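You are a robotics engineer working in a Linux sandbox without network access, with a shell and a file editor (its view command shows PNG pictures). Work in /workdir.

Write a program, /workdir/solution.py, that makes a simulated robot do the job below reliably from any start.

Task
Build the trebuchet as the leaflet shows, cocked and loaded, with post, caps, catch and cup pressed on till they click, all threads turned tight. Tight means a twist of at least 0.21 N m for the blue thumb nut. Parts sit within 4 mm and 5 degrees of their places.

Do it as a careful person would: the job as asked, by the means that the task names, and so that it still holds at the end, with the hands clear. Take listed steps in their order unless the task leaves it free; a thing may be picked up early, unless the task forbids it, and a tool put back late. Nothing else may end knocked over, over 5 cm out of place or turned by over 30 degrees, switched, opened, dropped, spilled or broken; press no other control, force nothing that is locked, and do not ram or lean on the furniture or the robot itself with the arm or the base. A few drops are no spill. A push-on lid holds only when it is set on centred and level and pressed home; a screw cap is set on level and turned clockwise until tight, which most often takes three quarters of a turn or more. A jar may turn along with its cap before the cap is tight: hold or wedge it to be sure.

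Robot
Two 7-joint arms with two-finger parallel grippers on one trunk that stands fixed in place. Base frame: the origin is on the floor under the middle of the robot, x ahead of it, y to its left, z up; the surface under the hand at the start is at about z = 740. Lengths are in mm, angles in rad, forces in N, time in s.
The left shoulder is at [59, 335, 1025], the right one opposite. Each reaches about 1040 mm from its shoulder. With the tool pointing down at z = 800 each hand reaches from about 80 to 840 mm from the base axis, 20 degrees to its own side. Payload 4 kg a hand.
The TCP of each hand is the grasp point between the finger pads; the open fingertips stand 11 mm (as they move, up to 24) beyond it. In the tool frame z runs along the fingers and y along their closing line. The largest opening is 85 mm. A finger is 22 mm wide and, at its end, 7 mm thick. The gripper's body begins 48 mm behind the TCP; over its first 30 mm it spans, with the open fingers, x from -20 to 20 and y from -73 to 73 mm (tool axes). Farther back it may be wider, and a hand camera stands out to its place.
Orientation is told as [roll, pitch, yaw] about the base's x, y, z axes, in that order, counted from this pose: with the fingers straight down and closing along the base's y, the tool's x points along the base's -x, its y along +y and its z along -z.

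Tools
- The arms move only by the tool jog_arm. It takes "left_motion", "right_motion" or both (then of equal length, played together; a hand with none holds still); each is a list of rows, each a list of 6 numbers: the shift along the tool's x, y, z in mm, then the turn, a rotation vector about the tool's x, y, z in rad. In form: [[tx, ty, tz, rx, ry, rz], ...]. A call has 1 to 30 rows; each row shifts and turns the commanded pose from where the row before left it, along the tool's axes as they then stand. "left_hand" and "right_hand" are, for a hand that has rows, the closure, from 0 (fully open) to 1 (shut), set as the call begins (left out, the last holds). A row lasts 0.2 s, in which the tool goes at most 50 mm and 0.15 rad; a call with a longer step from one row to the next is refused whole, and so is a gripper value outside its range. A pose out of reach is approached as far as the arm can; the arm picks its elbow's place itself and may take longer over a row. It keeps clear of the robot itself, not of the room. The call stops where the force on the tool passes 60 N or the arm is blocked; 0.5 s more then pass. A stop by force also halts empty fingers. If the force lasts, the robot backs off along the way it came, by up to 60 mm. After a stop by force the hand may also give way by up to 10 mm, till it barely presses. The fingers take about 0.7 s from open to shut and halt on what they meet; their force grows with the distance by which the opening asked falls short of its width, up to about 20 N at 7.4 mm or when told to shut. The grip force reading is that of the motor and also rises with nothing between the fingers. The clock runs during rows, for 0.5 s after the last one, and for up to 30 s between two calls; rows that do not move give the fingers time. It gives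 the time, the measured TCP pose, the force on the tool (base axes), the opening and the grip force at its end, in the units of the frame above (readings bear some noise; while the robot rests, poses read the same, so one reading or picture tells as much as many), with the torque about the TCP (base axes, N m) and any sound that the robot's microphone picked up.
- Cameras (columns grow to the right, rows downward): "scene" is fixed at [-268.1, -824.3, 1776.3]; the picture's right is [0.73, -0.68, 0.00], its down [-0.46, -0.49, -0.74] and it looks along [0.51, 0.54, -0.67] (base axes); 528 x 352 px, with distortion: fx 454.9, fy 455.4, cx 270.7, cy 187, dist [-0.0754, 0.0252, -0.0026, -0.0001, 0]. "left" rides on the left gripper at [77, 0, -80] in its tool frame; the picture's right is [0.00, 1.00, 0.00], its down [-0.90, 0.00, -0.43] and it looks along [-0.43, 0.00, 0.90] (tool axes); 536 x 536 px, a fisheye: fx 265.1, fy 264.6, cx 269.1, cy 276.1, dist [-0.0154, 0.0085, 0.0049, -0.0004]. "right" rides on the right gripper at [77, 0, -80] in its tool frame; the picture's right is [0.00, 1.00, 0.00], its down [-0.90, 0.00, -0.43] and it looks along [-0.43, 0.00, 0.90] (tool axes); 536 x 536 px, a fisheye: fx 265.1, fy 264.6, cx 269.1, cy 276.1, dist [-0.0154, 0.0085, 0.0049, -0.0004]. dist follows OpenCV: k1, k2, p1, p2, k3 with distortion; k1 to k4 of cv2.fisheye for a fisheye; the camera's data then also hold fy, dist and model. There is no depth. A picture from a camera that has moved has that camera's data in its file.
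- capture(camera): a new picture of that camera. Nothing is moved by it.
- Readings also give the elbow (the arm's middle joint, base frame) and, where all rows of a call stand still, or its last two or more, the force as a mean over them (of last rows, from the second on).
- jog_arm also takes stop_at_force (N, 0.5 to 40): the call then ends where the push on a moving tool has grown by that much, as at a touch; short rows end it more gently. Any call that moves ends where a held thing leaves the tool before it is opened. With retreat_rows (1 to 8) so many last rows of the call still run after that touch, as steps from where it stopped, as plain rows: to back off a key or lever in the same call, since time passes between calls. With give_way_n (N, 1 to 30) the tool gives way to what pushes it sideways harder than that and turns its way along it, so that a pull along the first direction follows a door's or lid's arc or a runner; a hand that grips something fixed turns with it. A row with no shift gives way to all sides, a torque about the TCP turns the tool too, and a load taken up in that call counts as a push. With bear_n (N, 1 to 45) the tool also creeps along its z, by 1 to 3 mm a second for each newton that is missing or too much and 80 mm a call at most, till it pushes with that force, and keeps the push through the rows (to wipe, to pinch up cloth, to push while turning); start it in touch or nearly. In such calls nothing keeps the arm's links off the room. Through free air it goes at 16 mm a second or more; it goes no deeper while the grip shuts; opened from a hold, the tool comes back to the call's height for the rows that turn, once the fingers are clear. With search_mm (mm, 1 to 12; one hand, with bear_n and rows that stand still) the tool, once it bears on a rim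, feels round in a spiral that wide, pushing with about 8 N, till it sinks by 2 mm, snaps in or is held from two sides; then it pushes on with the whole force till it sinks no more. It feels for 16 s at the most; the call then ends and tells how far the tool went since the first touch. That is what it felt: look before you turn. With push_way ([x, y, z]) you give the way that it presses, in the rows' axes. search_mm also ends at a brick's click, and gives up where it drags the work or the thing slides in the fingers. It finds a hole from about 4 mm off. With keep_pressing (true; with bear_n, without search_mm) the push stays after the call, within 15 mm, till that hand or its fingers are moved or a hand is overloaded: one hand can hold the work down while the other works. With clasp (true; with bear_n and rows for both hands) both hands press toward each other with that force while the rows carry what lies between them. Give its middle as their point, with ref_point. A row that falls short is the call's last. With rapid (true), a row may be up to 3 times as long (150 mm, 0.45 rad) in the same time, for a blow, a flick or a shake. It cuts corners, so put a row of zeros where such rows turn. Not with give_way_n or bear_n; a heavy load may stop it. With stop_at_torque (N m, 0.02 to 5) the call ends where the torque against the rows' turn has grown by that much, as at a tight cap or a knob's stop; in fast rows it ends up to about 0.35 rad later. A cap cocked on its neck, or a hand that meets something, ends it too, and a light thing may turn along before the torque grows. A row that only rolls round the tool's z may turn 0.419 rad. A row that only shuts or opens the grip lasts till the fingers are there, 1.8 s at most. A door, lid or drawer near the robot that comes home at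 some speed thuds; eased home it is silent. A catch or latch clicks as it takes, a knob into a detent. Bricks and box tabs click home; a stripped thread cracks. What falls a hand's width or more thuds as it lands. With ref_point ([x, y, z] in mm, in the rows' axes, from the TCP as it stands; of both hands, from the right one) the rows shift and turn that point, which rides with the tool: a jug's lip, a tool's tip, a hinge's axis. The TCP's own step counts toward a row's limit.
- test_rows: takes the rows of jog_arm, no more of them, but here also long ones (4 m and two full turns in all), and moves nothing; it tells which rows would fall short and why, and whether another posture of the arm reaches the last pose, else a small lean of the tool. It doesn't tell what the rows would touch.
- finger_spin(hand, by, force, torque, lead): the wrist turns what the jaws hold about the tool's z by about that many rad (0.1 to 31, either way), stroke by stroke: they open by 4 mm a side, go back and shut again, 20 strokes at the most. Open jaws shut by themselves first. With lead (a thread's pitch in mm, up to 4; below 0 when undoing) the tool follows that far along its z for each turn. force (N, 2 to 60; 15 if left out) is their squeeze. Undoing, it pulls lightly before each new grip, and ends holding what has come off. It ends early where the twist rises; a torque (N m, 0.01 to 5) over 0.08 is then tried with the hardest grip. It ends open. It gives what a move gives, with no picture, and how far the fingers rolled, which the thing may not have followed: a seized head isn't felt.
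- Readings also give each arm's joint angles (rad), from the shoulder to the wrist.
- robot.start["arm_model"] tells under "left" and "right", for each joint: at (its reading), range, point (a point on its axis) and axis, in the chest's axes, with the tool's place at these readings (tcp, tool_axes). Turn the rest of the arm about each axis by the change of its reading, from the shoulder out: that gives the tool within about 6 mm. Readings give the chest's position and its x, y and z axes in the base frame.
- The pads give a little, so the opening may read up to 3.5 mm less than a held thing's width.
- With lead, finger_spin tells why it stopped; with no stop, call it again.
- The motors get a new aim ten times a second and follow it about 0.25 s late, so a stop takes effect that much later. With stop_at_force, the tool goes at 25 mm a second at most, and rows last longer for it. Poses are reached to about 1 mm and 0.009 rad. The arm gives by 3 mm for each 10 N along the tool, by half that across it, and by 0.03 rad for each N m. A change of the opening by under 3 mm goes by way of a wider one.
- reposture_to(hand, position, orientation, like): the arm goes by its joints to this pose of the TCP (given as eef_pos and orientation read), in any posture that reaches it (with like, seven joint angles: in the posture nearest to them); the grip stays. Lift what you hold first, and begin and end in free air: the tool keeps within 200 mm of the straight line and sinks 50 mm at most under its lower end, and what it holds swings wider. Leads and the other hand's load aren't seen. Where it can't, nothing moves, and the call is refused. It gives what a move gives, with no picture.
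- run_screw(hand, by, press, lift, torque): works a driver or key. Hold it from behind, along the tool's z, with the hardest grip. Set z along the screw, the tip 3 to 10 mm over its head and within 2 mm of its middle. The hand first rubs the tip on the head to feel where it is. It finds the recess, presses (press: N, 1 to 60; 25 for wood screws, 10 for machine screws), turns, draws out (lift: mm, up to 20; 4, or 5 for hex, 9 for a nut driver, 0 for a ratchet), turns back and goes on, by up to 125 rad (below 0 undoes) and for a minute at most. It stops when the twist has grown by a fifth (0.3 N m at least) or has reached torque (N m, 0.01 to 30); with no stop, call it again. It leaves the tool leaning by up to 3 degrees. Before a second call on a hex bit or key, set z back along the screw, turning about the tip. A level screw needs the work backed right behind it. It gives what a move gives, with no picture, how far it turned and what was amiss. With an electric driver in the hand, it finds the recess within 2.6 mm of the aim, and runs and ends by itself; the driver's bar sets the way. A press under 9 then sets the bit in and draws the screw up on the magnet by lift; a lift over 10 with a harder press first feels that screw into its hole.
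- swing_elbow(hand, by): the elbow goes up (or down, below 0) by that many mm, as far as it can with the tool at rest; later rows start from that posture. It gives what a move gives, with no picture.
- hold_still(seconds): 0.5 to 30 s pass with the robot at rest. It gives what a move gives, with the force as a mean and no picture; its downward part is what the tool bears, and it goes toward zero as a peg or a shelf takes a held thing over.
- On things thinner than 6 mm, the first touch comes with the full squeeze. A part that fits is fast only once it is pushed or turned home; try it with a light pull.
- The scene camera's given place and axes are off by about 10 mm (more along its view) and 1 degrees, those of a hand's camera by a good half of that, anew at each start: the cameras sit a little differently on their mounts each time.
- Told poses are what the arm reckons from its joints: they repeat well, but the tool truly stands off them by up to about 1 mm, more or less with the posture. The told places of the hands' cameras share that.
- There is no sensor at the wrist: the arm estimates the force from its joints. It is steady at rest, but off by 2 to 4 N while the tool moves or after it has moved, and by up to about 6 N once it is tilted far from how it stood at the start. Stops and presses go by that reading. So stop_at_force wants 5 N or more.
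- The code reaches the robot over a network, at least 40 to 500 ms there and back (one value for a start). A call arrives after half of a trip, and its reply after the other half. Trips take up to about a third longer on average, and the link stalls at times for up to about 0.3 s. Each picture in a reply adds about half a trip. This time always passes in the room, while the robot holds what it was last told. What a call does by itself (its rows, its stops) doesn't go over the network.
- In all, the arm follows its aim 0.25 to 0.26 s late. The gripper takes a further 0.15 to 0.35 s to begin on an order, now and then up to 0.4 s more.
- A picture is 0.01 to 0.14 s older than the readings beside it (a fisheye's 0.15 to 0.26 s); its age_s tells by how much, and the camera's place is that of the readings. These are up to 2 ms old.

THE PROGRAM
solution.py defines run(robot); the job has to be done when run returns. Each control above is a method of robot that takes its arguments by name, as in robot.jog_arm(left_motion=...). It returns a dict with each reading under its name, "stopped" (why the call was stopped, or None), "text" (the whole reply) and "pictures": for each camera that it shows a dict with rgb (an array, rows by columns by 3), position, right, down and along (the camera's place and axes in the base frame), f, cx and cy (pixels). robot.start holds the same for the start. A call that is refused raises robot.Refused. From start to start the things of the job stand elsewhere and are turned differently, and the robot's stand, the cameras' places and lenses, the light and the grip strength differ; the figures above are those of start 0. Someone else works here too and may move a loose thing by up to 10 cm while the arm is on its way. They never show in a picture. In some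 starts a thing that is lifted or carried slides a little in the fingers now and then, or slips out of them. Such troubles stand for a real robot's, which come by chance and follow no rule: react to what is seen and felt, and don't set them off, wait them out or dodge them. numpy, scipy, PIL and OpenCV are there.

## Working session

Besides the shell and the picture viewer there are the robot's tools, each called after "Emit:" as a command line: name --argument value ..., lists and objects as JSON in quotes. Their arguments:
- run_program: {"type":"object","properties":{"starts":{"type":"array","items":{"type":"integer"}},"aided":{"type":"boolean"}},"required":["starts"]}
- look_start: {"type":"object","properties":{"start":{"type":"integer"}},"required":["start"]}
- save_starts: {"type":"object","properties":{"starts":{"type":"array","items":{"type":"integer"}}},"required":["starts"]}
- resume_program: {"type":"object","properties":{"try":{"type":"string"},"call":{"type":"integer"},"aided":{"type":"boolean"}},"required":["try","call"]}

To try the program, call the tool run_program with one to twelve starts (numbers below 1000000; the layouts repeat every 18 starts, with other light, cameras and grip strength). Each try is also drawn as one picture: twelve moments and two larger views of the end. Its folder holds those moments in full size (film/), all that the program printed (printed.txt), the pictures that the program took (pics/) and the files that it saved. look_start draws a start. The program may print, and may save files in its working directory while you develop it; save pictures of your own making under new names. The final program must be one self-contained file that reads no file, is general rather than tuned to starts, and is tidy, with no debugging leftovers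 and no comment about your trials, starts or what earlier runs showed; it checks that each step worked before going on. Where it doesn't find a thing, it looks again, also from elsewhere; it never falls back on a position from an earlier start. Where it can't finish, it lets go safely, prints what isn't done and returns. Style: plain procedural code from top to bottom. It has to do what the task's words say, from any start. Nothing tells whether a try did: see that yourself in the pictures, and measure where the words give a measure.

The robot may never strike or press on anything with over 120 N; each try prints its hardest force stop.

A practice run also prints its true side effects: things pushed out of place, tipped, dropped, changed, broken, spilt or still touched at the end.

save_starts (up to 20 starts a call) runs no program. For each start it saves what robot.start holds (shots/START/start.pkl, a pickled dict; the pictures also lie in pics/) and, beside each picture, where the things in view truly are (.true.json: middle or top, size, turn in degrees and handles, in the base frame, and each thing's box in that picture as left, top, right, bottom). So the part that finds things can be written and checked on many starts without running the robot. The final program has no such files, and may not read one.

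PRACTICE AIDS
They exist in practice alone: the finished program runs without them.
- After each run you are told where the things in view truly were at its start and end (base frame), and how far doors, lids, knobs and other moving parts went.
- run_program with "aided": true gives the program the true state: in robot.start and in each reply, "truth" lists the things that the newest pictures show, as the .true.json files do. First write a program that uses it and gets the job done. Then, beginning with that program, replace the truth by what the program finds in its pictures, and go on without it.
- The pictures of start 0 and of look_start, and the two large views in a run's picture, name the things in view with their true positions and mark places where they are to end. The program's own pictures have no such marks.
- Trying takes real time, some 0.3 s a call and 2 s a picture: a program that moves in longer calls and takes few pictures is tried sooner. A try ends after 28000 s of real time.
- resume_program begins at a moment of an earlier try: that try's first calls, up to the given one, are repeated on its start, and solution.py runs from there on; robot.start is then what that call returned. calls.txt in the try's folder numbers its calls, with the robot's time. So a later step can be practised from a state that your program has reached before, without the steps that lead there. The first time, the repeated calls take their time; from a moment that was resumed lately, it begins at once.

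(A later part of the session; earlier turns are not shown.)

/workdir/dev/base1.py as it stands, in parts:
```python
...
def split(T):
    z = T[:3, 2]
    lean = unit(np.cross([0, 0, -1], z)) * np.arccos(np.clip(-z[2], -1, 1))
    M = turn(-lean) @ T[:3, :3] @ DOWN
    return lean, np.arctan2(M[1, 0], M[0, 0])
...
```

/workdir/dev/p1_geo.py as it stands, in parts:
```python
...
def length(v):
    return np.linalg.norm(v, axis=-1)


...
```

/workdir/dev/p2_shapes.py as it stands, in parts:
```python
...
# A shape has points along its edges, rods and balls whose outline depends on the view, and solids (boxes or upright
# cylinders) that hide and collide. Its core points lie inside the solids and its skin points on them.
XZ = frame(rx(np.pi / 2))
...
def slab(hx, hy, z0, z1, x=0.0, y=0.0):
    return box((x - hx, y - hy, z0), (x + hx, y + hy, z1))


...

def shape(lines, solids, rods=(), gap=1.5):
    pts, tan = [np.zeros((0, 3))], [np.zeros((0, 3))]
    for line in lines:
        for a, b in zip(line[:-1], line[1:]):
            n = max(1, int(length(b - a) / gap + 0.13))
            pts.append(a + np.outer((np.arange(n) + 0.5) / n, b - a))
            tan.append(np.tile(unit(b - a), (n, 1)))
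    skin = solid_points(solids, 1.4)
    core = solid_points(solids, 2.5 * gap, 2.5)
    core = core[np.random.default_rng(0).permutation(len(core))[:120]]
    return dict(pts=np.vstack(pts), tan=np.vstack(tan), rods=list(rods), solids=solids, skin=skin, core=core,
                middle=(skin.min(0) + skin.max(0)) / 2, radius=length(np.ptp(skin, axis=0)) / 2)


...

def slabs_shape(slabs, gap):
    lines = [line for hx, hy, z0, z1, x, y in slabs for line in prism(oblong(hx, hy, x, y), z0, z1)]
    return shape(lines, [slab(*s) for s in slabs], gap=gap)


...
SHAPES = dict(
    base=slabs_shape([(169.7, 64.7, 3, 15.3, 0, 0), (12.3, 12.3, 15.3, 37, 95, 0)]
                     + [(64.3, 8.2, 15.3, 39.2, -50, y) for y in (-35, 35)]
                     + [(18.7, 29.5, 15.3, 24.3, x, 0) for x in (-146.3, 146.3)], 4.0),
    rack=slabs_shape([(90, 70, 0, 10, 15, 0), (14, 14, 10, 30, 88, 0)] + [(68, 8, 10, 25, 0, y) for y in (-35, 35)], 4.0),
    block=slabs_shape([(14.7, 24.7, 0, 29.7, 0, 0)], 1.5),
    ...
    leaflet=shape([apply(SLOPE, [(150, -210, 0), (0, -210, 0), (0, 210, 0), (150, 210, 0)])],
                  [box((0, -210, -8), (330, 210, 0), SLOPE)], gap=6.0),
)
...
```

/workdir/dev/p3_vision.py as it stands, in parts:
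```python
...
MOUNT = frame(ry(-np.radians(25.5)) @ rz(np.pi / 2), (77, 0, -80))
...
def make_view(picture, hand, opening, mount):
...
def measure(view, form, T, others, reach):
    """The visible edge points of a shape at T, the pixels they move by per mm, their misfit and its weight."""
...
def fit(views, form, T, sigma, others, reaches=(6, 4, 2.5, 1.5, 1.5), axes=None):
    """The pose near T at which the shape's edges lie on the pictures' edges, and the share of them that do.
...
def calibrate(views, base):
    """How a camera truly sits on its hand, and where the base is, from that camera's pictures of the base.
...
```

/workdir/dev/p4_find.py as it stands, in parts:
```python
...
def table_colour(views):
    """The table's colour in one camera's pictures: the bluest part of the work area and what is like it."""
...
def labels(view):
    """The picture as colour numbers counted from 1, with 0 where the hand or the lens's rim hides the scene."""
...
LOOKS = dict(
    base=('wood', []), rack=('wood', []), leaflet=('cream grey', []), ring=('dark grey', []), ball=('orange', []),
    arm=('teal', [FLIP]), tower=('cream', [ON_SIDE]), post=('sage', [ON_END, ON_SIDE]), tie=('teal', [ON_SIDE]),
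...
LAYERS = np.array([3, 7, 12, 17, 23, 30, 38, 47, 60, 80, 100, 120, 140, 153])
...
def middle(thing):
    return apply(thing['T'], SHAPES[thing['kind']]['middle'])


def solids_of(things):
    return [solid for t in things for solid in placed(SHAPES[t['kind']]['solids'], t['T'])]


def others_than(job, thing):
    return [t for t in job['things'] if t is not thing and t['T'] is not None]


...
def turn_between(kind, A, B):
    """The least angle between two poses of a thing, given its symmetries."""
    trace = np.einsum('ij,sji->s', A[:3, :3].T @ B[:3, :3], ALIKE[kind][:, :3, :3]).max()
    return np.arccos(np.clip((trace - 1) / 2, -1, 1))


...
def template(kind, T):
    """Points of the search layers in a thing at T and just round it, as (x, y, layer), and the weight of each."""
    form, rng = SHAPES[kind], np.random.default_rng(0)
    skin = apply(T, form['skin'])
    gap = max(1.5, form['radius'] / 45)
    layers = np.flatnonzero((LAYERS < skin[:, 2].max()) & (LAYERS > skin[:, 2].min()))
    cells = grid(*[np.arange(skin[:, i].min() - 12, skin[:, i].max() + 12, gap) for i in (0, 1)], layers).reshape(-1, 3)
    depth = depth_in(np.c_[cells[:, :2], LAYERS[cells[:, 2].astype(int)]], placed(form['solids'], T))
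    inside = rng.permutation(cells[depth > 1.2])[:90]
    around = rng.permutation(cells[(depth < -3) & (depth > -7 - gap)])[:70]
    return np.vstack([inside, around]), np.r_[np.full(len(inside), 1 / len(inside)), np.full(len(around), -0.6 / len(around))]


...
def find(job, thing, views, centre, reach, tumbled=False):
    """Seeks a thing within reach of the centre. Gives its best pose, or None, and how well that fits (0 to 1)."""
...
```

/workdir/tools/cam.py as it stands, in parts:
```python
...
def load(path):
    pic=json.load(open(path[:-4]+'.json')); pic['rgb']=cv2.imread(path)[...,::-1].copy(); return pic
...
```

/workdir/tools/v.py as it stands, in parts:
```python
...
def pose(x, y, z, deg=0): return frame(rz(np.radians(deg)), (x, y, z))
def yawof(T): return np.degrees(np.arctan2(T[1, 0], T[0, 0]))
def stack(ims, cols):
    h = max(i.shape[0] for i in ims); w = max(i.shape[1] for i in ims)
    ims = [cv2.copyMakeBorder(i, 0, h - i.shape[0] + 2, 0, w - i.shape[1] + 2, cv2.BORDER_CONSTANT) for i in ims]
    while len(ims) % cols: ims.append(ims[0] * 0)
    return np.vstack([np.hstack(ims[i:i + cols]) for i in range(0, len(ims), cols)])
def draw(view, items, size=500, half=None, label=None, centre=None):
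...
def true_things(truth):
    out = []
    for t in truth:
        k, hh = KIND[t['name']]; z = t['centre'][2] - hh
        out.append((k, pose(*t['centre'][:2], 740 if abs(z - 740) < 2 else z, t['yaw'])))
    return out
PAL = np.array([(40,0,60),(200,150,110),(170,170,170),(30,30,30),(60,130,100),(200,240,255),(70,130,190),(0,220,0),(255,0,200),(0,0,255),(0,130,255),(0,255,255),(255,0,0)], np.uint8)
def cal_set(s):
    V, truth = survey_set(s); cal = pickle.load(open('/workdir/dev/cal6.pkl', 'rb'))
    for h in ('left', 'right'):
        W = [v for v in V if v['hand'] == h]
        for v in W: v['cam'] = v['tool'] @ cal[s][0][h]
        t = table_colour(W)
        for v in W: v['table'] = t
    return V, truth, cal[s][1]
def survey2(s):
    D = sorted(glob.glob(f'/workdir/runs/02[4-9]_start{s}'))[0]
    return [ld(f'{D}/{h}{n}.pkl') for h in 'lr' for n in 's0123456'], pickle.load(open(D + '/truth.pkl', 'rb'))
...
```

```bash
cd /workdir; cat dev/p5_move.py; cat dev/e8.py; cat tools/v.py; cat tools/mk.sh tools/pr.sh
```

```text
# ---------------------------------------------------------------- reach and room
SIDE = dict(left=1, right=-1)
UP = np.array([0, 0, 1.0])
MARGINS = (0, 2, 4, 8, 12, 18)
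CORNER = np.array([100.0, -900.0])


def posture(hand, T):
    """For tool poses: the wrist's distance from the shoulder, its bearing, how far it bends and how far it is wound."""
    z, s = T[..., :3, 2], SIDE[hand]
    arm = T[..., :3, 3] - 309.5 * z - (59, 335 * s, 1025)
    far, way = length(arm), unit(arm)
    along = ((421 ** 2 - 314 ** 2 + far ** 2) / (2 * far))[..., None]
    forearm = unit(arm - way * along - unit(UP - way * way[..., 2:]) * np.sqrt(np.maximum(421 ** 2 - along ** 2, 0)))
    hinge = np.cross(forearm, z)
    winding = s * np.arctan2(-(hinge * T[..., :3, 0]).sum(-1), (hinge * T[..., :3, 1]).sum(-1))
    return far, np.arctan2(arm[..., 1], arm[..., 0]), np.arccos((forearm * z).sum(-1)), (winding + 0.4) % (2 * np.pi) - 0.4


def strain(hand, T):
    """A cost for tool poses near the arm's limits; infinite beyond them."""
    far, _, bend, winding = posture(hand, T)
    able = (far < 718) & (far > 280) & (bend < 1.92) & (bend > 0.4) & (winding > 0.05) & (winding < 5.4)
    return np.where(able, np.maximum(far - 690, 0) / 40 + np.maximum(np.abs(winding - 2.7) - 2.2, 0), np.inf)


def upright(p, yaw, lean=(0, 0, 0)):
    return frame(turn(lean) @ rz(yaw) @ DOWN, p)


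def lean_and_yaw(hand, T):
    """A tool pose's lean as a rotation vector, and its yaw, counted on as the wrist winds."""
    lean = unit(np.cross(-UP, T[:3, 2])) * np.arccos(np.clip(-T[2, 2], -1, 1))
    level = turn(-lean) @ T[:3, :3] @ DOWN
    _, bearing, _, winding = posture(hand, T)
    near = bearing + SIDE[hand] * winding
    return lean, near + wrap(np.arctan2(level[1, 0], level[0, 0]) - near)


def in_reach(hand, p, yaw):
    """A tool pose at p that leans outward just enough to be reached."""
    axis = unit(np.cross(np.array(p) - (59, 335 * SIDE[hand], 0), UP))
    for lean in np.arange(0, 0.8, 0.05):
        T = upright(p, yaw, lean * axis)
        if posture(hand, T)[0] < 700:
            break
    return T


def hand_solids(opening):
    return finger_solids(opening) + [drum(40, -180, -104), drum(48, -350, -180), slab(12, 20, -121, -85, -44),
                                     slab(18, 14, -116, -85, 80), slab(23, 48, -172, -140, 57)]


def hand_cloud(closed, opened):
    """Points on the hand with its fingers between two openings. The last column tells the sparse ones."""
    pads = [s for w in (closed + 3, opened) for i, s in enumerate(finger_solids(w)[:10]) if i % 5 < 2]
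    pads += [box((-11, s * (closed / 2 + 1.5), tip_reach(closed) - 1), (11, s * (opened / 2 + 7.5), tip_reach(closed)))
             for s in (-1, 1)]
    rest = [s for i, s in enumerate(hand_solids(opened)) if i >= 10 or i % 5 >= 2]
    fine, sparse = solid_points(pads, 5.0), solid_points(rest, 13.0)
    return np.vstack([np.c_[fine, np.zeros(len(fine))], np.c_[sparse, np.ones(len(sparse))]])


def terrain(job, without=None):
    """Maps of the height of all known things, in cells of 2 mm, widened by each of the margins in turn.

    What stands to the left and right of the work area is not known, so it counts as tall."""
    heights, sides = np.zeros((550, 900), np.float32), []
    for t in others_than(job, None):
        pts = apply(t['T'], SHAPES[t['kind']]['skin'])
        sides += [pts[:, 1].min(), pts[:, 1].max()]
        if t is not without:
            np.maximum.at(heights, cells_at(pts), (pts[:, 2] - TABLE).astype(np.float32))
    if len(job['things']) > 10:
        y = CORNER[1] + 2 * np.arange(900)
        heights[175:, (y < min(sides) - 125) | (y > max(sides) + 125)] = 200
    maps = [cv2.dilate(heights, cv2.getStructuringElement(cv2.MORPH_ELLIPSE, (r + 1, r + 1))) for r in MARGINS]
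    return np.array([TABLE + 0.9 + m + 0.3 * r * (m > 0) for m, r in zip(maps, MARGINS)])


def cells_at(pts):
    i, j = ((pts[:, :2] - CORNER) / 2 + 0.5).astype(int).T
    return np.clip(i, 0, 549), np.clip(j, 0, 899)


def headroom(land, cloud, T):
    """For each margin, how far the cloud could sink from the tool pose T; below 0 it would collide."""
    pts = apply(T, cloud[:, :3])
    level = np.minimum(np.arange(len(MARGINS))[:, None] + 3 * cloud[:, 3].astype(int), len(MARGINS) - 1)
    return (pts[:, 2] - 3 * cloud[:, 3] - land[(level,) + cells_at(pts)]).min(1)


# ---------------------------------------------------------------- moving
def command(job, name, **args):
    job['reply'] = getattr(job['robot'], name)(**args)
    job['heard'] += str(job['reply'].get('heard') or '')
    return job['reply']


def tool(job, hand):
    reply = job['reply']
    return frame(Rotation.from_euler('xyz', reply[hand + '_orientation']).as_matrix() @ DOWN, reply[hand + '_eef_pos'])


def opening(job, hand):
    return job['reply'][hand + '_opening']


def play(job, hand, poses, **options):
    """Sends the tool through these poses, one to a row. False if it was stopped."""
    for first in range(0, len(poses), 30):
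        chunk = [job['aim'][hand]] + list(poses[first:first + 30])
        steps = [inv(A) @ B for A, B in zip(chunk[:-1], chunk[1:])]
        rows = [np.r_[S[:3, 3], rotvec(S[:3, :3])].tolist() for S in steps]
        stopped = command(job, 'jog_arm', **{hand + '_motion': rows}, **options)['stopped']
        job['aim'][hand] = tool(job, hand) if stopped or 'bear_n' in options else chunk[-1]
        if stopped:
            return False
    return True


def between(hand, A, B):
    """The straight way from A to B as a function of the share gone, and its length and turn."""
    (lean0, yaw0), (lean1, yaw1) = lean_and_yaw(hand, A), lean_and_yaw(hand, B)

    def way(t):
        return upright(A[:3, 3] + t * (B[:3, 3] - A[:3, 3]), yaw0 + t * (yaw1 - yaw0), lean0 + t * (lean1 - lean0))

    return way, length(B[:3, 3] - A[:3, 3]), abs(yaw1 - yaw0) + length(lean1 - lean0)


def straight(hand, A, B, step):
    way, far, turned = between(hand, A, B)
    count = int(max(far / step, turned / 0.12)) + 1
    return [way((i + 1) / count) for i in range(count)]


def move(job, hand, T, step, **options):
    return play(job, hand, straight(hand, job['aim'][hand], T, step), **options)


def rise(job, hand, by, step=25.0):
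    return move(job, hand, shift(z=by) @ job['aim'][hand], step)


def set_opening(job, hand, width):
    return play(job, hand, [job['aim'][hand]], **{hand + '_hand': float(np.clip(1 - width / 85.2, 0, 1))})


def travel(job, hand, T, above=0.0, part=None, width=None):
    """Takes the tool over all known things to T, or as near above T as it stays that far clear of them.

    A held part is carried low, so that it does not fall far. Empty fingers go to the width on the way."""
    slack = inv(job['aim'][hand]) @ tool(job, hand)
    if length(slack[:3, 3]) > 2 or length(rotvec(slack[:3, :3])) > 0.015:
        job['aim'][hand] = tool(job, hand)
    A, now, land = job['aim'][hand], opening(job, hand), terrain(job, part)
    cloud = hand_cloud(*sorted([now, width or now]))
    if part:
        skin = SHAPES[part['kind']]['skin']
        skin = apply(inv(part['grip']), skin[::len(skin) // 700 + 1])
        cloud = np.vstack([cloud, np.c_[skin, np.zeros(len(skin))]])
    T = shift(z=max(0, above - headroom(land, cloud, T)[2])) @ T
    way, far, turned = between(hand, A, T)
    t = np.linspace(0, 1, int(max(far / 6, turned / 0.05)) + 2)
    z = np.array([P[2, 3] - headroom(land, cloud, P)[-1] for P in map(way, t)]) + (16 if part else 35)
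    z = np.maximum(z, np.interp(t, (0, 1), (A[2, 3], T[2, 3])) if not part else min(A[2, 3], T[2, 3]))
    z[0], z[-1] = max(z[0], A[2, 3]), max(z[-1], T[2, 3])
    z = np.minimum(np.maximum.accumulate(z), np.maximum.accumulate(z[::-1])[::-1])
    apart = np.abs(t[:, None] - t) * (length((T - A)[:2, 3]) + 100 * turned)
    z = (z - 1.5 * np.maximum(apart - 10, 0)).max(1)
    step = 24.0 if part else 42.0
    rows = np.r_[0, np.cumsum(np.maximum(np.hypot(length((T - A)[:2, 3]) * t[1], np.diff(z)) / step, turned * t[1] / 0.12))]
    poses = [way(s) for s in np.interp(np.linspace(0, rows[-1], int(rows[-1]) + 2), rows, t)]
    for P, height in zip(poses, np.interp(np.linspace(0, rows[-1], len(poses)), rows, z)):
        P[2, 3] = height
    if poses[0][2, 3] > A[2, 3] + 1:
        poses = straight(hand, A, poses[0], step / 2) + poses
    if poses[-1][2, 3] > T[2, 3] + 1:
        poses += poses[-1:] + straight(hand, poses[-1], T, step / 2)
    if width is not None and abs(width - now) > 3:
        clear = next(i for i, P in enumerate(poses) if P[2, 3] >= z[0] - 1.01) + 1
        return (play(job, hand, poses[:clear] if clear > 1 else [])
                and play(job, hand, poses[clear - 1:], **{hand + '_hand': float(np.clip(1 - width / 85.2, 0, 1))}))
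    return play(job, hand, poses)


def park(job, hand):
    T = upright((330, 450 * SIDE[hand], 1060), 0.7 * SIDE[hand])
    if length((tool(job, hand) - T)[:3, 3]) > 20:
        travel(job, hand, T, width=85)


def take_turn(job, hand):
    park(job, 'left' if hand == 'right' else 'right')


def look(job, hand):
    """A picture from the hand's camera, once the arm is at rest."""
    command(job, 'hold_still', seconds=0.5)
    view = make_view(job['robot'].capture(camera=hand)['pictures'][hand], hand, opening(job, hand), job['mount'][hand])
    view['table'] = job['table'][hand]
    return view


def run(robot):
    import pickle
    job = dict(robot=robot, reply=robot.start, heard='', things=[], mount=dict(left=MOUNT, right=MOUNT), table=dict(left=None, right=None))
    job['aim'] = {h: tool(job, h) for h in SIDE}
    truth = robot.start['truth']; pickle.dump(truth, open('truth.pkl', 'wb'))
    B = [t for t in truth if t['name'] == 'trebuchet base'][0]
    job['things'].append(dict(kind='base', T=frame(rz(np.radians(B['yaw'])), B['centre'][:2] + [740])))
    for t in truth:
        if t['name'] == 'catch post': job['things'].append(dict(kind='post', T=frame(rz(np.radians(t['yaw'])), t['centre'][:2] + [t['foot_top_z'][0]])))
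        if t['name'] == 'tower frame': job['things'].append(dict(kind='tower', T=frame(rz(np.radians(t['yaw'])), t['centre'][:2] + [t['foot_top_z'][0]])))
    B = np.array(B['centre']) * [1, 1, 0]
    def snap(h, name):
        r0 = tool(job, h); command(job, 'hold_still', seconds=0.5); r1 = tool(job, h); p = robot.capture(camera=h)
        pickle.dump(dict(pic=p['pictures'][h], hand=h, truth=p['truth'], r={k: v for k, v in job['reply'].items() if k != 'pictures'}), open(name + '.pkl', 'wb'))
        v = make_view(p['pictures'][h], h, 85, MOUNT); q = job['reply'][h + '_joint angles']
        print(name, (r1 - r0)[:3, 3].round(1), (v['tool'] - r1)[:3, 3].round(1), (r1 - job['aim'][h])[:3, 3].round(1), np.round(posture(h, r1), 2), q[5], round(np.pi - q[6], 2), job['reply']['clock'])
    for h in SIDE:
        pickle.dump(dict(pic=robot.start['pictures'][h], hand=h, r={k: v for k, v in robot.start.items() if k != 'pictures'}), open(h[0] + 's.pkl', 'wb'))
    for h, s in SIDE.items():
        take_turn(job, h)
        for i, (x, y, z, yaw) in enumerate([(-60, 370, 1010, 30), (-70, 110, 990, 0), (-40, 90, 985, 90), (30, 340, 1020, 130), (-70, 150, 1000, 180), (-20, 30, 830, 180), (20, 30, 830, 0)]):
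            travel(job, h, in_reach(h, B + [x, s * y, z], s * np.radians(yaw)), above=20); snap(h, h[0] + str(i))
import sys, pickle, time, glob, os
for _p in sorted(glob.glob('/workdir/dev/p[1-9]_*.py')): exec(compile(open(_p).read(), _p, 'exec'))
np.set_printoptions(precision=2, suppress=True, linewidth=170)
def ld(path, mount=None):
    d = pickle.load(open(path, 'rb')); h = d['hand']
    v = make_view(d['pic'], h, d['r'][h + '_opening'], MOUNT if mount is None else mount[h]); v['name'] = os.path.basename(path)[:-4]; v['rgb'] = d['pic']['rgb']; return v
def survey_set(s):
    D = glob.glob(f'/workdir/runs/006_start{s}')[0]
    return [ld(f'{D}/{h}{n}.pkl') for h in 'lr' for n in 's01234'], pickle.load(open(D + '/truth.pkl', 'rb'))
def pose(x, y, z, deg=0): return frame(rz(np.radians(deg)), (x, y, z))
def yawof(T): return np.degrees(np.arctan2(T[1, 0], T[0, 0]))
def stack(ims, cols):
    h = max(i.shape[0] for i in ims); w = max(i.shape[1] for i in ims)
    ims = [cv2.copyMakeBorder(i, 0, h - i.shape[0] + 2, 0, w - i.shape[1] + 2, cv2.BORDER_CONSTANT) for i in ims]
    while len(ims) % cols: ims.append(ims[0] * 0)
    return np.vstack([np.hstack(ims[i:i + cols]) for i in range(0, len(ims), cols)])
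def draw(view, items, size=500, half=None, label=None, centre=None):
    U, W = [np.zeros((0, 2))], [np.zeros(0)]
    for form, T, oth in items:
        pts, slope, off, w = measure(view, form, T, list(oth) + (view['fingers'] if len(form['solids']) > 1 or form['radius'] > 3 else []), 1.5); U.append(pixels(view, pts)); W.append((np.abs(off) < 0.75) * w)
    U = np.vstack(U); W = np.concatenate(W)
    c = np.array(centre) if centre is not None else (np.round((U.min(0) + U.max(0)) / 2).astype(int) if len(U) and half != 268 else np.array([268, 268]))
    h = half or (int((U.max(0) - U.min(0)).max() / 2 + 12) if len(U) else 268); s = size / 2 / h
    im = cv2.copyMakeBorder(view['soft'][..., ::-1], 400, 400, 400, 400, cv2.BORDER_CONSTANT)[400 + c[1] - h:400 + c[1] + h, 400 + c[0] - h:400 + c[0] + h]
    im = cv2.resize((255 * (im.clip(0, 255) / 255.) ** 0.75).astype(np.uint8), (size, size), interpolation=cv2.INTER_CUBIC)
    for u, w in zip(U, W):
        q = (u - c + h + 0.5) * s - 0.5; cv2.circle(im, (int(q[0] * 8), int(q[1] * 8)), 6, (0, 255, 0) if w > 0.4 else (0, 0, 255), -1, cv2.LINE_AA, 3)
    im = im[::-1, ::-1].copy(); cv2.putText(im, label or view.get('name', ''), (5, 18), 0, 0.55, (0, 255, 255), 2); return im
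KIND = {'ballast block': ('block', 15), 'tower frame': ('tower', 80), 'cross tie': ('tie', 4.5), 'throwing arm': ('arm', 26.5), 'counterweight disc': ('disc', 4.5), 'contest ball': ('ball', 26), 'bearing cap': ('cap', 7.4), 'catch post': ('post', 77.3), 'arm catch': ('catch', 14.3), 'blue thumb nut': ('nut', 7), 'throwing cup': ('cup', 14), 'trebuchet base': ('base', 19.4)}
def true_things(truth):
    out = []
    for t in truth:
        k, hh = KIND[t['name']]; z = t['centre'][2] - hh
        out.append((k, pose(*t['centre'][:2], 740 if abs(z - 740) < 2 else z, t['yaw'])))
    return out
PAL = np.array([(40,0,60),(200,150,110),(170,170,170),(30,30,30),(60,130,100),(200,240,255),(70,130,190),(0,220,0),(255,0,200),(0,0,255),(0,130,255),(0,255,255),(255,0,0)], np.uint8)
def cal_set(s):
    V, truth = survey_set(s); cal = pickle.load(open('/workdir/dev/cal6.pkl', 'rb'))
    for h in ('left', 'right'):
        W = [v for v in V if v['hand'] == h]
        for v in W: v['cam'] = v['tool'] @ cal[s][0][h]
        t = table_colour(W)
        for v in W: v['table'] = t
    return V, truth, cal[s][1]
def survey2(s):
    D = sorted(glob.glob(f'/workdir/runs/02[4-9]_start{s}'))[0]
    return [ld(f'{D}/{h}{n}.pkl') for h in 'lr' for n in 's0123456'], pickle.load(open(D + '/truth.pkl', 'rb'))
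def showm(m): return np.r_[m[:3, 3] - MOUNT[:3, 3], np.degrees(rotvec(m[:3, :3] @ MOUNT[:3, :3].T))]
#!/bin/bash
cd /workdir; cat dev/p[1-9]_*.py > solution.py
for f in "$@"; do cat dev/$f.py >> solution.py; done
python3 -m pyflakes solution.py 2>/dev/null; python3 -c "import ast;ast.parse(open('/workdir/solution.py').read())"; wc -l solution.py
#!/bin/bash
d=$(ls -d /workdir/runs/* | tail -1); cut -c1-${1:-200} $d/printed.txt | grep -v '    > \["stopped' | sed 's/the force on the tool changed by as much as was asked.*/force/'
```

View /workdir/start0/pics/000_scene.png

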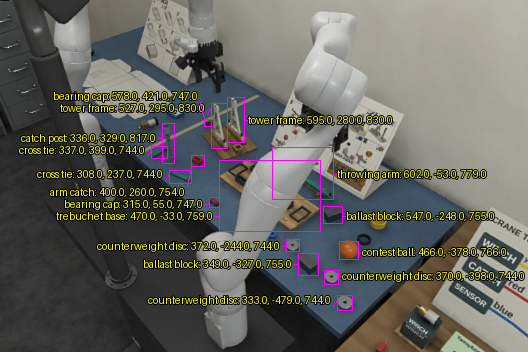

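```bash
cd /workdir; cat dev/t_cal.py dev/t_find.py tools/lay.py; ls runs/024_start24 tmp | head -120; df -h /workdir | tail -1; du -sh runs/024_start24
```

```text
exec(open('/workdir/tools/v.py').read())
for s in map(int, sys.argv[1:]):
    V, truth = survey2(s); B = [T for k, T in true_things(truth) if k == 'base'][0]; M = {}
    for h, W in (('left', V[:8]), ('right', V[8:])):
        for U in (W[:6], W):
            M[h], base, q = calibrate(U, nudge(B, np.array([6, -5, 0, 0, 0, 0.03])))
            print(s, h[0], 'q', round(q, 2), base[:3, 3] - B[:3, 3], round(yawof(base) - yawof(B), 2), showm(M[h]), [round(float(np.mean((np.abs(m[2]) < .75) * m[3])), 2) for m in [measure(v, SHAPES['base'], base, v['fingers'], 1.5) for v in U]])
        for v in W:
            T, q = fit([v], SHAPES['base'], base, [3, 3, 3, 1e-5, 1e-5, .01], [], (4, 3, 2, 1.5, 1.5))
            print('    ', v['name'], round(q, 2), (T[:3, 3] - base[:3, 3]), np.degrees(rotvec(T[:3, :3] @ base[:3, :3].T))[2].round(2))
exec(open('/workdir/tools/v.py').read())
ims = []
for s in map(int, sys.argv[1:]):
    V, truth, B = cal_set(s); TT = true_things(truth); job = dict(things=[])
    t = time.time(); T, q = find(job, dict(kind='base', T=None), [V[0], V[6]], np.array([550, 0]), (200, 250)); print(s, 'base', round(q, 2), T[:3, 3] - B[:3, 3], round(yawof(T) - yawof(B), 1), round(time.time() - t, 1))
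    job['things'].append(dict(kind='base', T=B))
    for kind in 'leaflet rack arm tower tower post ball cup catch cap cap tie tie nut block block disc disc disc ring'.split():
        t = time.time(); th = dict(kind=kind, T=None); T, q = find(job, th, V, B[:2, 3], (330, 560)); th['T'] = T
        if T is None: print('   ', kind, 'NONE'); continue
        job['things'].append(th)
        tr = [U for k, U in TT if k == kind]; e = ''
        if tr: U = min(tr, key=lambda U: length(U[:3, 3] - T[:3, 3])); e = f"err {(middle(th) - middle(dict(kind=kind, T=U))).round(1)} {np.degrees(turn_between(kind, T, U)):.1f}"
        print(f'    {kind:8s} {q:.2f} {T[:3, 3].round(0)} {yawof(T):.0f} {e} t {time.time() - t:.1f}')
    for i in (2, 4, 10): ims.append(draw(V[i], [(SHAPES[t['kind']], t['T'], solids_of(others_than(job, t))) for t in job['things']], half=268))
cv2.imwrite('tmp/a.png', stack(ims, 3))
import json,sys
for s in range(18):
    th={}
    for c in ('scene','left','right'):
        for t in json.load(open(f'shots/{s}/pics/000_{c}.true.json'))['things']:
            th[(t['name'],tuple(t['centre']))]=t
    print('--',s)
    print('; '.join(f"{t['name']} {[int(v) for v in t['centre']]} y{int(t['yaw'])}"+(f" tilt{t['tilt']}" if t['tilt'] else '') for k,t in sorted(th.items())))
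runs/024_start24:
calls.txt
film
film.png
l0.pkl
l1.pkl
l2.pkl
l3.pkl
l4.pkl
l5.pkl
l6.pkl
ls.pkl
pics
printed.txt
r0.pkl
r1.pkl
r2.pkl
r3.pkl
r4.pkl
r5.pkl
r6.pkl
rs.pkl
solution.py
truth.pkl

tmp:
a.png
b.png
c.png
m0.png
m1.png
r0.py
r1.py
r2.py
t.py
/dev/vda        252G  2.0G   80G   3% /
25M	runs/024_start24
```

```bash
cd /workdir; cat > tmp/t.py <<'E'
exec(open('/workdir/tools/v.py').read())
V, truth = survey2(24)
ims=[v['rgb'][::-1,::-1,::-1] for v in V]
ims=[cv2.resize(i,(400,400),interpolation=cv2.INTER_AREA) for i in ims]
cv2.imwrite('tmp/a.png', stack(ims,4))
E
python3 tmp/t.py
```

```text
(no output)
```

View /workdir/tmp/a.png

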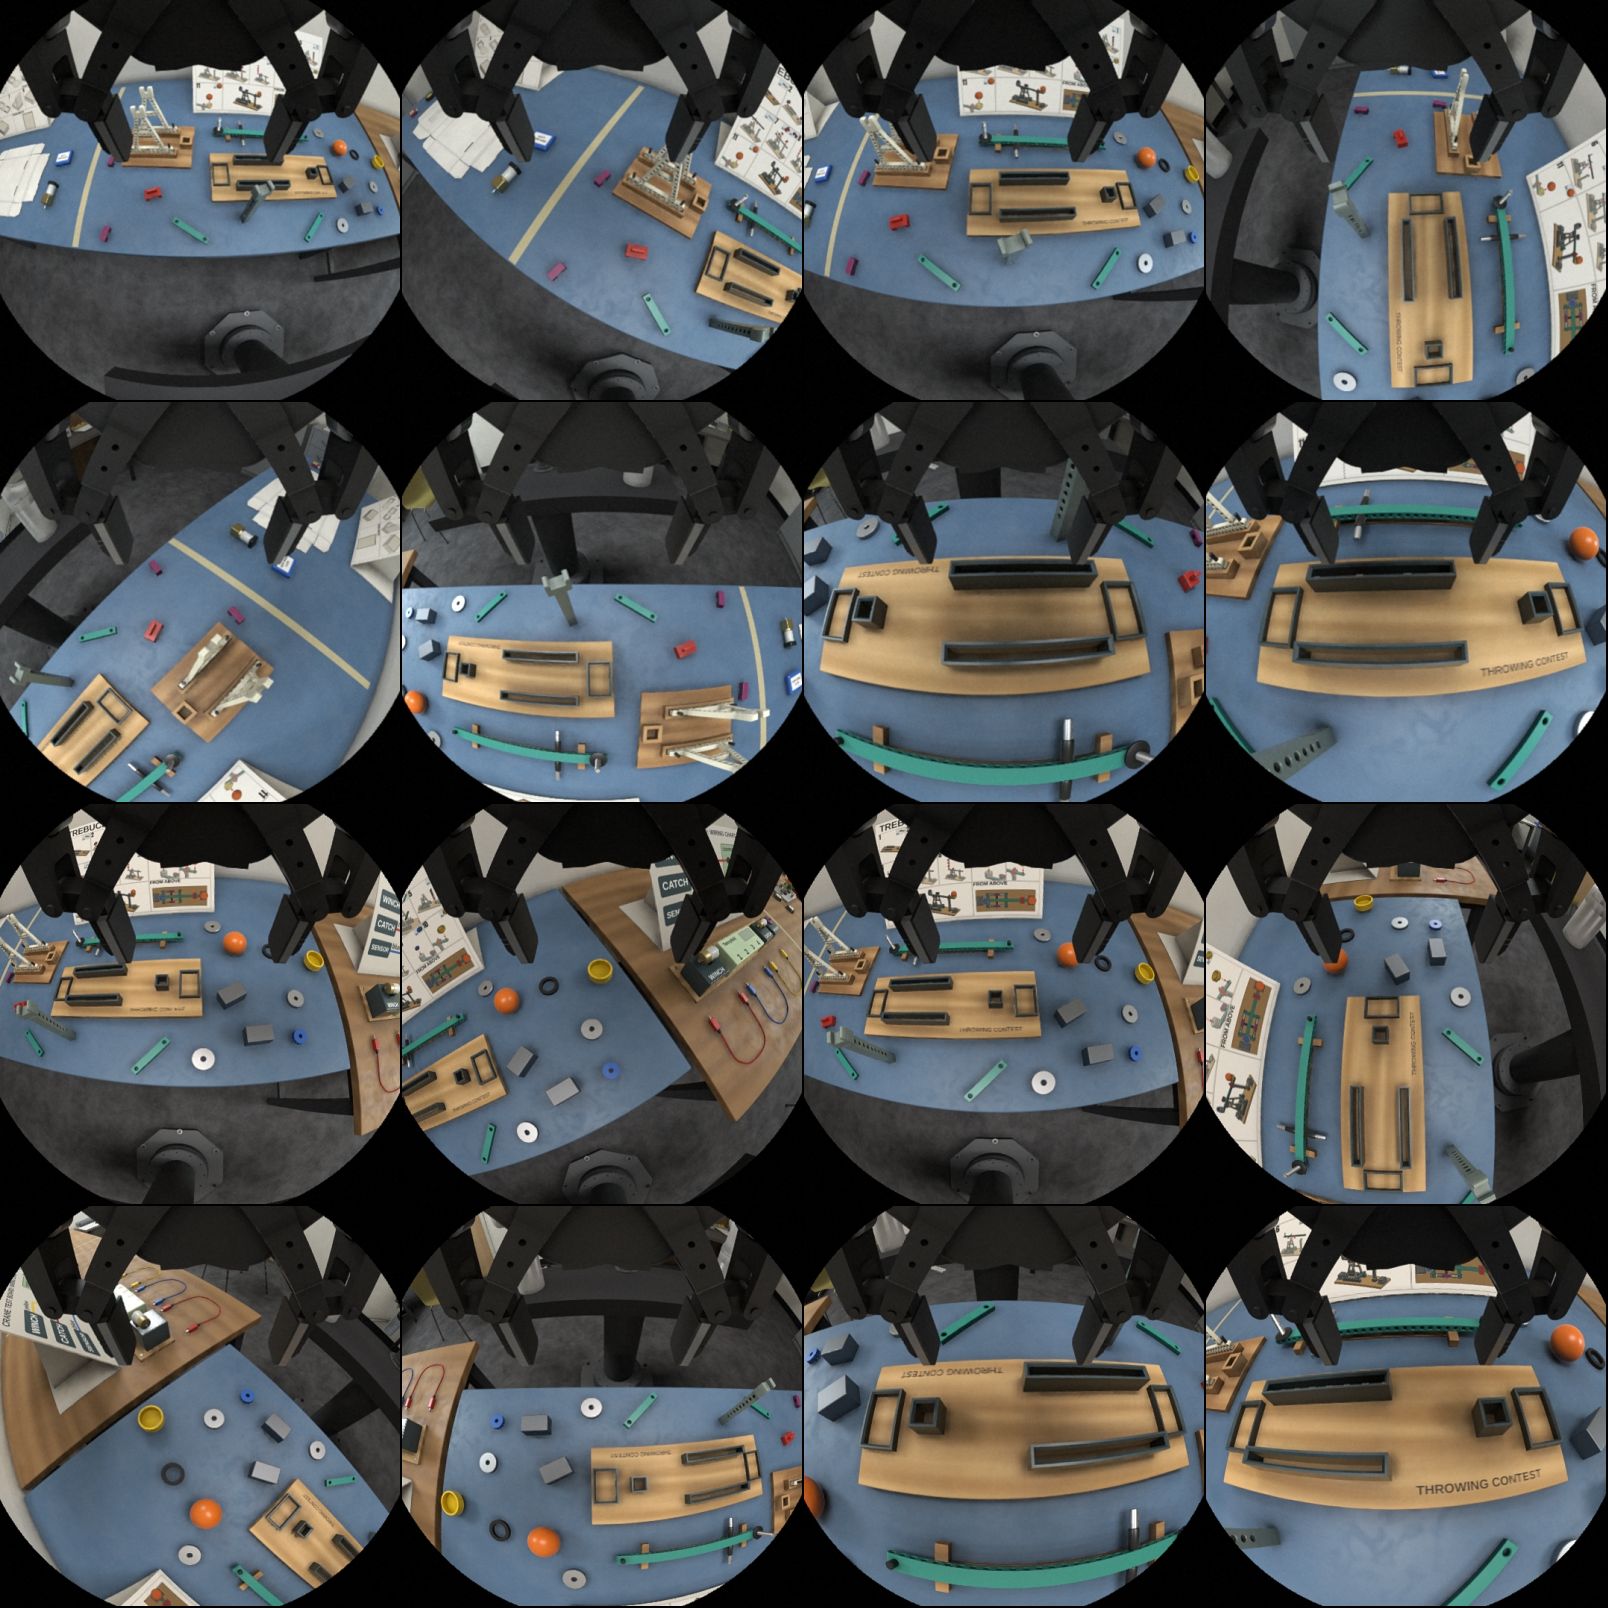

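```bash
cd /workdir; cat >> tools/v.py <<'E'
def calset(s):
    V, truth = survey2(s); B = [T for k, T in true_things(truth) if k == 'base'][0]
    for h in ('left', 'right'):
        W = [v for v in V if v['hand'] == h]; m, base, q = calibrate(W, B); t = table_colour(W)
        for v in W: v['table'] = t
    return V, truth, base
def dimfit(sets, make, p0, steps, sigma=(3, 3, 0.01, 1e-4, 1e-4, 0.05), rounds=3):
    """sets: list of [views, T, blockers]; coordinate descent on summed edge support"""
    p = dict(p0)
    def score(p):
        form = make(**p); tot = n = 0
        for views, T, bl in sets:
            for v in views:
                _, _, off, w = measure(v, form, T, bl + v['fingers'], 2.0); tot += (w * np.exp(-(off / 0.6) ** 2)).sum(); n += len(w)
        return tot / n
    for r in range(rounds):
        for S in sets: S[1], q = fit(S[0], make(**p), S[1], sigma, S[2])
        for k in steps:
            c = [(score(dict(p, **{k: p[k] + d * steps[k] / (1 + r)})), d) for d in (-3, -2, -1, 0, 1, 2, 3)]
            p[k] += max(c)[1] * steps[k] / (1 + r)
        print(round(max(c)[0], 3), {k: round(x, 1) for k, x in p.items()})
    return p
E
cat > tmp/t.py <<'E'
exec(open('/workdir/tools/v.py').read())
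def make(x0, x1, hy, h, sx, sy, sh, kx, kr, kh):
    return slabs_shape([((x1-x0)/2, hy, 0, h, (x0+x1)/2, 0), (kr, kr, h, kh, kx, 0)] + [(sx, sy, h, sh, 0, y) for y in (-35, 35)], 4.0)
sets=[]
for s in (23,24):
    V, truth, B = calset(s); TT = true_things(truth)
    tw = [T for k, T in TT if k == 'tower']; c = (tw[0][:3,3] + tw[1][:3,3]) / 2; print(tw[0][:3,3], tw[1][:3,3], yawof(tw[0]), yawof(tw[1]))
    bl = solids_of([dict(kind=k, T=T) for k, T in TT if k in ('tower', 'post')])
    U = [V[i] for i in (1,2,3,4,5)]
    r = [fit(U, SHAPES['rack'], pose(c[0], c[1], 740, yawof(tw[0]) + a), (3,3,.01,1e-4,1e-4,.05), bl) for a in (0, 180)]
    T = max(r, key=lambda x: x[1])[0]; print([x[1] for x in r], T[:3,3]-c)
    sets.append([U, T, bl])
p = dimfit(sets, make, dict(x0=-75, x1=105, hy=70, h=10, sx=68, sy=8, sh=25, kx=88, kr=14, kh=30), dict(x0=1.5,x1=1.5,hy=1.5,h=1,sx=1.5,sy=1,sh=1.5,kx=1.5,kr=1,kh=1.5))
ims=[draw(v, [(make(**p), T, bl)], size=400) for U,T,bl in sets for v in U[:4]]
cv2.imwrite('tmp/a.png', stack(ims,4))
E
time python3 tmp/t.py
```

```text
[658. 220. 750.] [728. 224. 750.] -87.0 -87.0
[0.6213958255501146, 0.423684351889306] [  0.72  -0.54 -10.  ]
[708. 379. 750.] [778. 375. 750.] -94.0 -94.0
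[0.6211998008894125, 0.4154116248426969] [ -0.25  -0.04 -10.  ]
0.623 {'x0': -75.0, 'x1': 105.0, 'hy': 70.0, 'h': 10.0, 'sx': 63.5, 'sy': 11.0, 'sh': 26.5, 'kx': 89.5, 'kr': 15.0, 'kh': 30.0}
0.663 {'x0': -74.2, 'x1': 105.0, 'hy': 70.0, 'h': 10.0, 'sx': 63.5, 'sy': 11.0, 'sh': 26.5, 'kx': 88.0, 'kr': 15.0, 'kh': 30.0}
0.666 {'x0': -74.2, 'x1': 105.0, 'hy': 70.0, 'h': 10.0, 'sx': 63.0, 'sy': 11.0, 'sh': 26.0, 'kx': 88.0, 'kr': 15.0, 'kh': 30.0}
real	0m25.781s
user	0m25.314s
sys	0m0.517s
```

View /workdir/tmp/a.png

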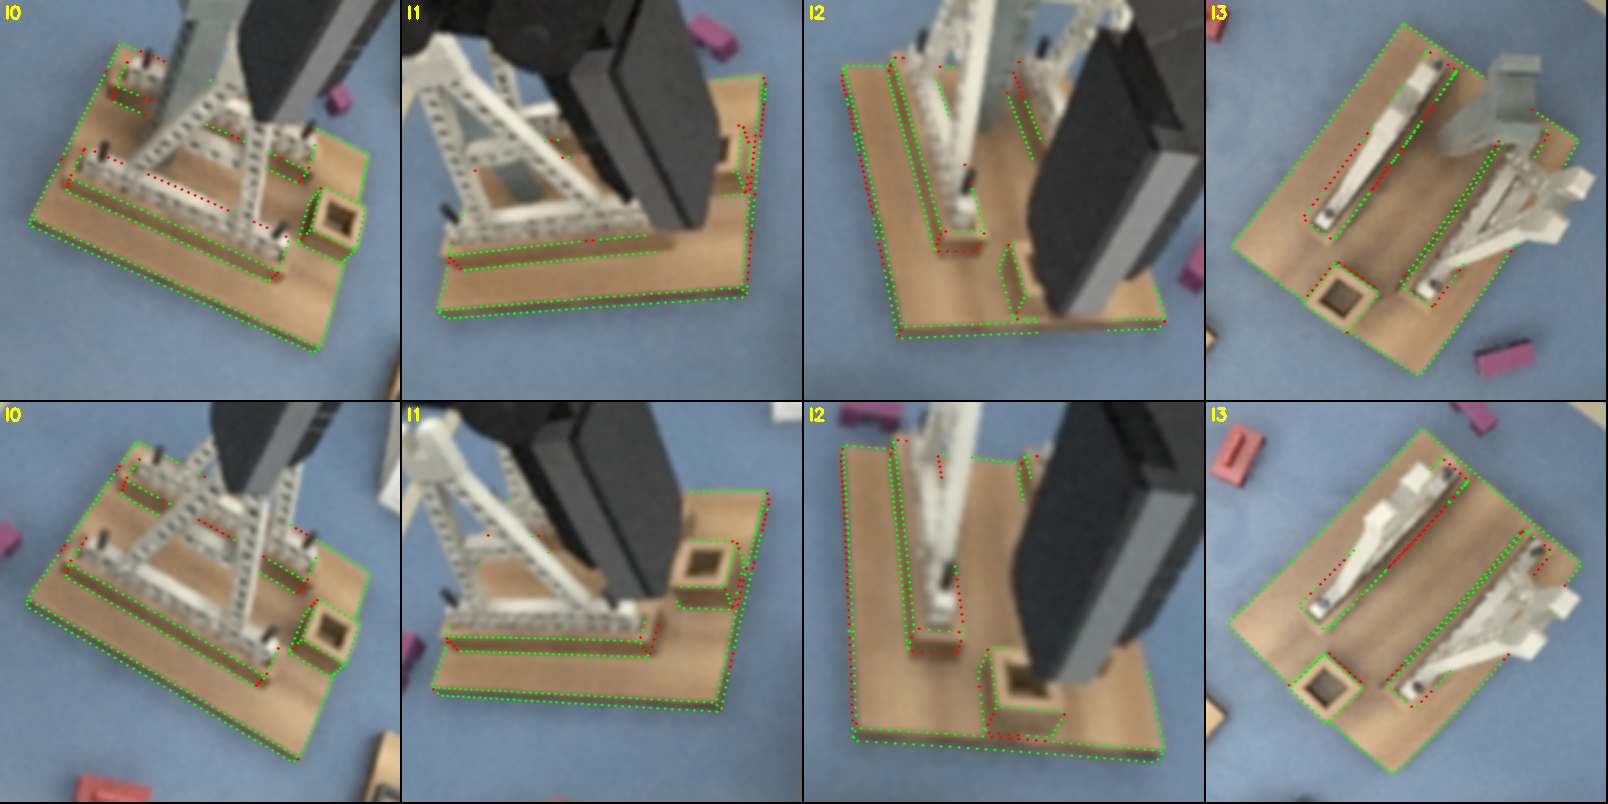

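```bash
cd /workdir; python3 - <<'E'
import re
p=open('dev/p2_shapes.py').read()
p=p.replace("def shape(lines, solids, rods=(), gap=1.5):","def shape(lines, solids, rods=(), gap=1.5, top=np.inf):")
p=p.replace("core = core[np.random.default_rng(0).permutation(len(core))[:120]]","core = np.random.default_rng(0).permutation(core[core[:, 2] < top])[:120]")
p=p.replace("skin=skin, core=core,\n","skin=skin, core=core, top=top,\n")
p=p.replace("def slabs_shape(slabs, gap):","def slabs_shape(slabs, gap, top=np.inf):")
p=p.replace("[slab(*s) for s in slabs], gap=gap)","[slab(*s) for s in slabs], gap=gap, top=top)")
p=p.replace("for x in (-146.3, 146.3)], 4.0),","for x in (-146.3, 146.3)], 4.0, 15),")
p=p.replace("rack=slabs_shape([(90, 70, 0, 10, 15, 0), (14, 14, 10, 30, 88, 0)] + [(68, 8, 10, 25, 0, y) for y in (-35, 35)], 4.0),",
 "rack=slabs_shape([(89.7, 70, 0, 10, 15, 0), (15, 15, 10, 30, 88, 0)]\n                     + [(63.5, 11, 10, 26, 0, y) for y in (-35, 35)], 4.0, 10),")
p=p.replace("SLOPE)], gap=6.0),","SLOPE)], gap=6.0, top=62),")
p=p.replace("Its core points lie inside the solids and its skin points on them.","Its core points lie inside the solids and its skin points on them. It is sought\n# by its colour up to the height top.")
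open('dev/p2_shapes.py','w').write(p)
p=open('dev/p4_find.py').read()
p=p.replace("(LAYERS < skin[:, 2].max())","(LAYERS < min(skin[:, 2].max(), form['top']))")
p=p.replace("rack=('wood', [])","rack=('wood cream', [])")
open('dev/p4_find.py','w').write(p)
E
cat > dev/t_base.py <<'E'
exec(open('/workdir/tools/v.py').read())
import json
for s in range(18):
    st = pickle.load(open(f'/workdir/shots/{s}/start.pkl', 'rb'))
    V = [make_view(st['pictures'][h], h, 85, MOUNT) for h in ('left', 'right')]
    for v in V: v['table'] = table_colour([v])
    tr = [t for c in ('scene','left','right') for t in json.load(open(f'/workdir/shots/{s}/pics/000_{c}.true.json'))['things'] if t['name'] == 'trebuchet base'][0]
    t = time.time(); T, q = find(dict(things=[]), dict(kind='base', T=None), V, np.array([550, 0]), (220, 260))
    print(s, round(q, 2), T[:2, 3] - tr['centre'][:2], round(yawof(T) - tr['yaw'], 1), round(time.time() - t, 1))
E
python3 dev/t_base.py
```

```text
0 0.4 [-6.37  5.11] -0.1 1.2
1 0.37 [3.21 0.47] -0.1 1.4
2 0.4 [9.43 4.21] -0.8 1.5
3 0.21 [-3.82 -0.47] 179.0 1.4
4 0.26 [-4.23 -3.39] 1.8 1.4
5 0.34 [-0.83 -3.14] 0.3 1.4
6 0.32 [-5.01 -0.02] 0.4 1.4
7 0.35 [-1.35  1.72] -0.4 1.4
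8 0.4 [-3.06 -2.11] 0.4 1.4
9 0.23 [ 1.7  -5.52] 180.0 1.4
10 0.4 [-5.07 -3.62] 0.2 1.3
11 0.34 [0.61 0.11] 0.3 1.3
12 0.46 [-4.48 -2.9 ] 0.3 1.2
13 0.43 [1.46 5.86] -0.1 1.3
14 0.24 [ 0.01 -3.82] 1.0 1.4
15 0.24 [-6.93 -3.98] 1.6 1.4
16 0.19 [6.26 0.23] 7.2 1.3
17 0.22 [-3.56 -2.75] 2.6 1.4
```

```bash
cd /workdir; cat >> tools/v.py <<'E'
def anyset(s):
    if glob.glob(f'/workdir/runs/024_start{s}'): return calset(s)
    return cal_set(s)
E
cat > dev/t_find.py <<'E'
exec(open('/workdir/tools/v.py').read())
ims = []
for s in map(int, sys.argv[1:]):
    V, truth, B = anyset(s); TT = true_things(truth); job = dict(things=[]); V = [v for v in V if v['name'][1] not in '56']
    job['things'].append(dict(kind='base', T=B)); print('start', s, B[:2, 3])
    for kind in 'leaflet rack post tower tower arm'.split():
        t = time.time(); th = dict(kind=kind, T=None); c, r = B[:2, 3], (330, 560)
        if kind == 'leaflet': c, r = B[:2, 3] + (300, 0), (100, 150)
        if kind == 'tower': c, r = job['things'][2]['T'][:2, 3], (70, 70)
        T, q = find(job, th, V, c, r); th['T'] = T
        if T is None: print('   ', kind, 'NONE'); continue
        job['things'].append(th)
        tr = [U for k, U in TT if k == kind]; e = ''
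        if tr: U = min(tr, key=lambda U: length(U[:3, 3] - T[:3, 3])); e = f"err {(middle(th) - middle(dict(kind=kind, T=U))).round(1)} {np.degrees(turn_between(kind, T, U)):.1f}"
        print(f'    {kind:8s} {q:.2f} {T[:3, 3].round(0)} {yawof(T):.0f} {e} t {time.time() - t:.1f}')
    for i in (2, 4, 10): ims.append(draw(V[i], [(SHAPES[t['kind']], t['T'], solids_of(others_than(job, t))) for t in job['things']], half=268))
cv2.imwrite('tmp/a.png', stack(ims, 3))
E
python3 dev/t_find.py 18 23 24 29 32 33
```

```text
start 18 [469.59 -32.52]
    leaflet  0.68 [673. -50. 740.] 2  t 3.1
    rack     0.51 [560. 289. 740.] -103  t 1.9
    post     0.52 [336. 330. 740.] 158 err [-0.2  1.   0.3] 0.8 t 2.6
    tower    0.29 [526. 298. 752.] -102 err [-1.6  2.8  1.9] 0.7 t 2.6
    tower    0.27 [604. 268. 752.] -116 err [  3.4 -10.3   1.8] 14.2 t 2.9
    arm      0.41 [606. -51. 747.] -90 err [ 3.3  1.7 -5.3] 0.9 t 3.4
start 23 [ 591.63 -106.29]
    leaflet  0.79 [ 822. -108.  740.] -1  t 2.3
    rack     0.69 [694. 221. 740.] -87  t 2.0
    post     0.14 [689. 240. 750.] 156 err [-0.8 -8.4  0.3] 58.7 t 5.7
    tower    0.44 [765. 235. 748.] -120 err [24.9 13.3 -2.6] 34.1 t 4.3
    tower    0.16 [682. 235. 751.] -105 err [13.3 20.9 -0.4] 19.5 t 4.1
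    arm      0.32 [ 736. -119.  753.] -94 err [-0.4 -5.1  0.5] 4.0 t 5.6
start 24 [644.05  60.1 ]
    leaflet  0.78 [879.  64. 740.] 1  t 2.7
    rack     0.71 [743. 377. 740.] -93  t 2.4
    post     0.59 [536. 158. 740.] 21 err [-0.8 -0.3  0.3] 0.1 t 5.5
    tower    0.46 [792. 357. 754.] -121 err [  5.5 -12.5   3.3] 28.2 t 3.8
    tower    0.33 [716. 378. 750.] -102 err [ 3.9 -0.4 -0.6] 8.4 t 3.8
    arm      0.48 [778.  74. 753.] -91 err [-0.6  0.5  0.3] 0.5 t 6.1
start 29 [506.34   0.9 ]
    leaflet  0.92 [860.  24. 740.] -173  t 2.8
    rack     0.62 [589. 346. 740.] -89  t 2.3
    post     0.46 [362. 124. 740.] 179 err [0.2 0.1 0.3] 1.6 t 2.8
    tower    0.28 [653. 364. 749.] -113 err [23.2 24.1 -1.7] 23.9 t 2.5
    tower    0.28 [631. 346. 750.] -95 err [ 3.9  1.3 -0.1] 6.1 t 3.2
    arm      0.47 [638.  79. 751.] 90 err [-0.2  0.7 -0.9] 3.4 t 4.0
start 32 [616.23  10.48]
    leaflet  0.75 [832.  33. 740.] 1  t 2.3
    rack     0.68 [611. 366. 740.] -82  t 2.0
    post     0.39 [467. 113. 740.] 56 err [-0.4  0.8  0.3] 0.3 t 3.3
    tower    0.28 [657. 367. 744.] -98 err [ 6.3 -0.8 -6.4] 16.2 t 3.1
    tower    0.32 [574. 361. 751.] 101 err [-2.1  0.2  1.1] 3.0 t 3.6
    arm      0.49 [753.  48. 751.] -90 err [ 0.2  0.4 -1.7] 2.3 t 4.2
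start 33 [610.88 -82.8 ]
    leaflet  0.75 [831. -59. 740.] 0  t 2.0
    rack     0.70 [626. 285. 740.] -80  t 1.8
    post     0.55 [624. 125. 740.] 85 err [0.5 0.8 0.4] 0.4 t 2.9
    tower    0.42 [661. 291. 751.] -80 err [0.4 0.9 0.9] 0.3 t 3.4
    tower    0.38 [592. 278. 751.] 100 err [0.5 0.4 1.2] 0.4 t 3.6
    arm      0.48 [748. -45. 752.] -88 err [-0.1  0.3 -0.4] 1.5 t 4.3
```

```bash
cd /workdir; cat > tmp/t.py <<'E'
exec(open('/workdir/tools/v.py').read())
ims=[]
for s in (23,24):
    V, truth, B = anyset(s)
    for i in (1,2,4,5):
        v=V[i]; ims.append(PAL[labels(v)][::-1,::-1])
cv2.imwrite('tmp/a.png', cv2.resize(stack(ims,4),None,fx=0.75,fy=0.75,interpolation=cv2.INTER_NEAREST))
E
python3 tmp/t.py
```

```text
(no output)
```

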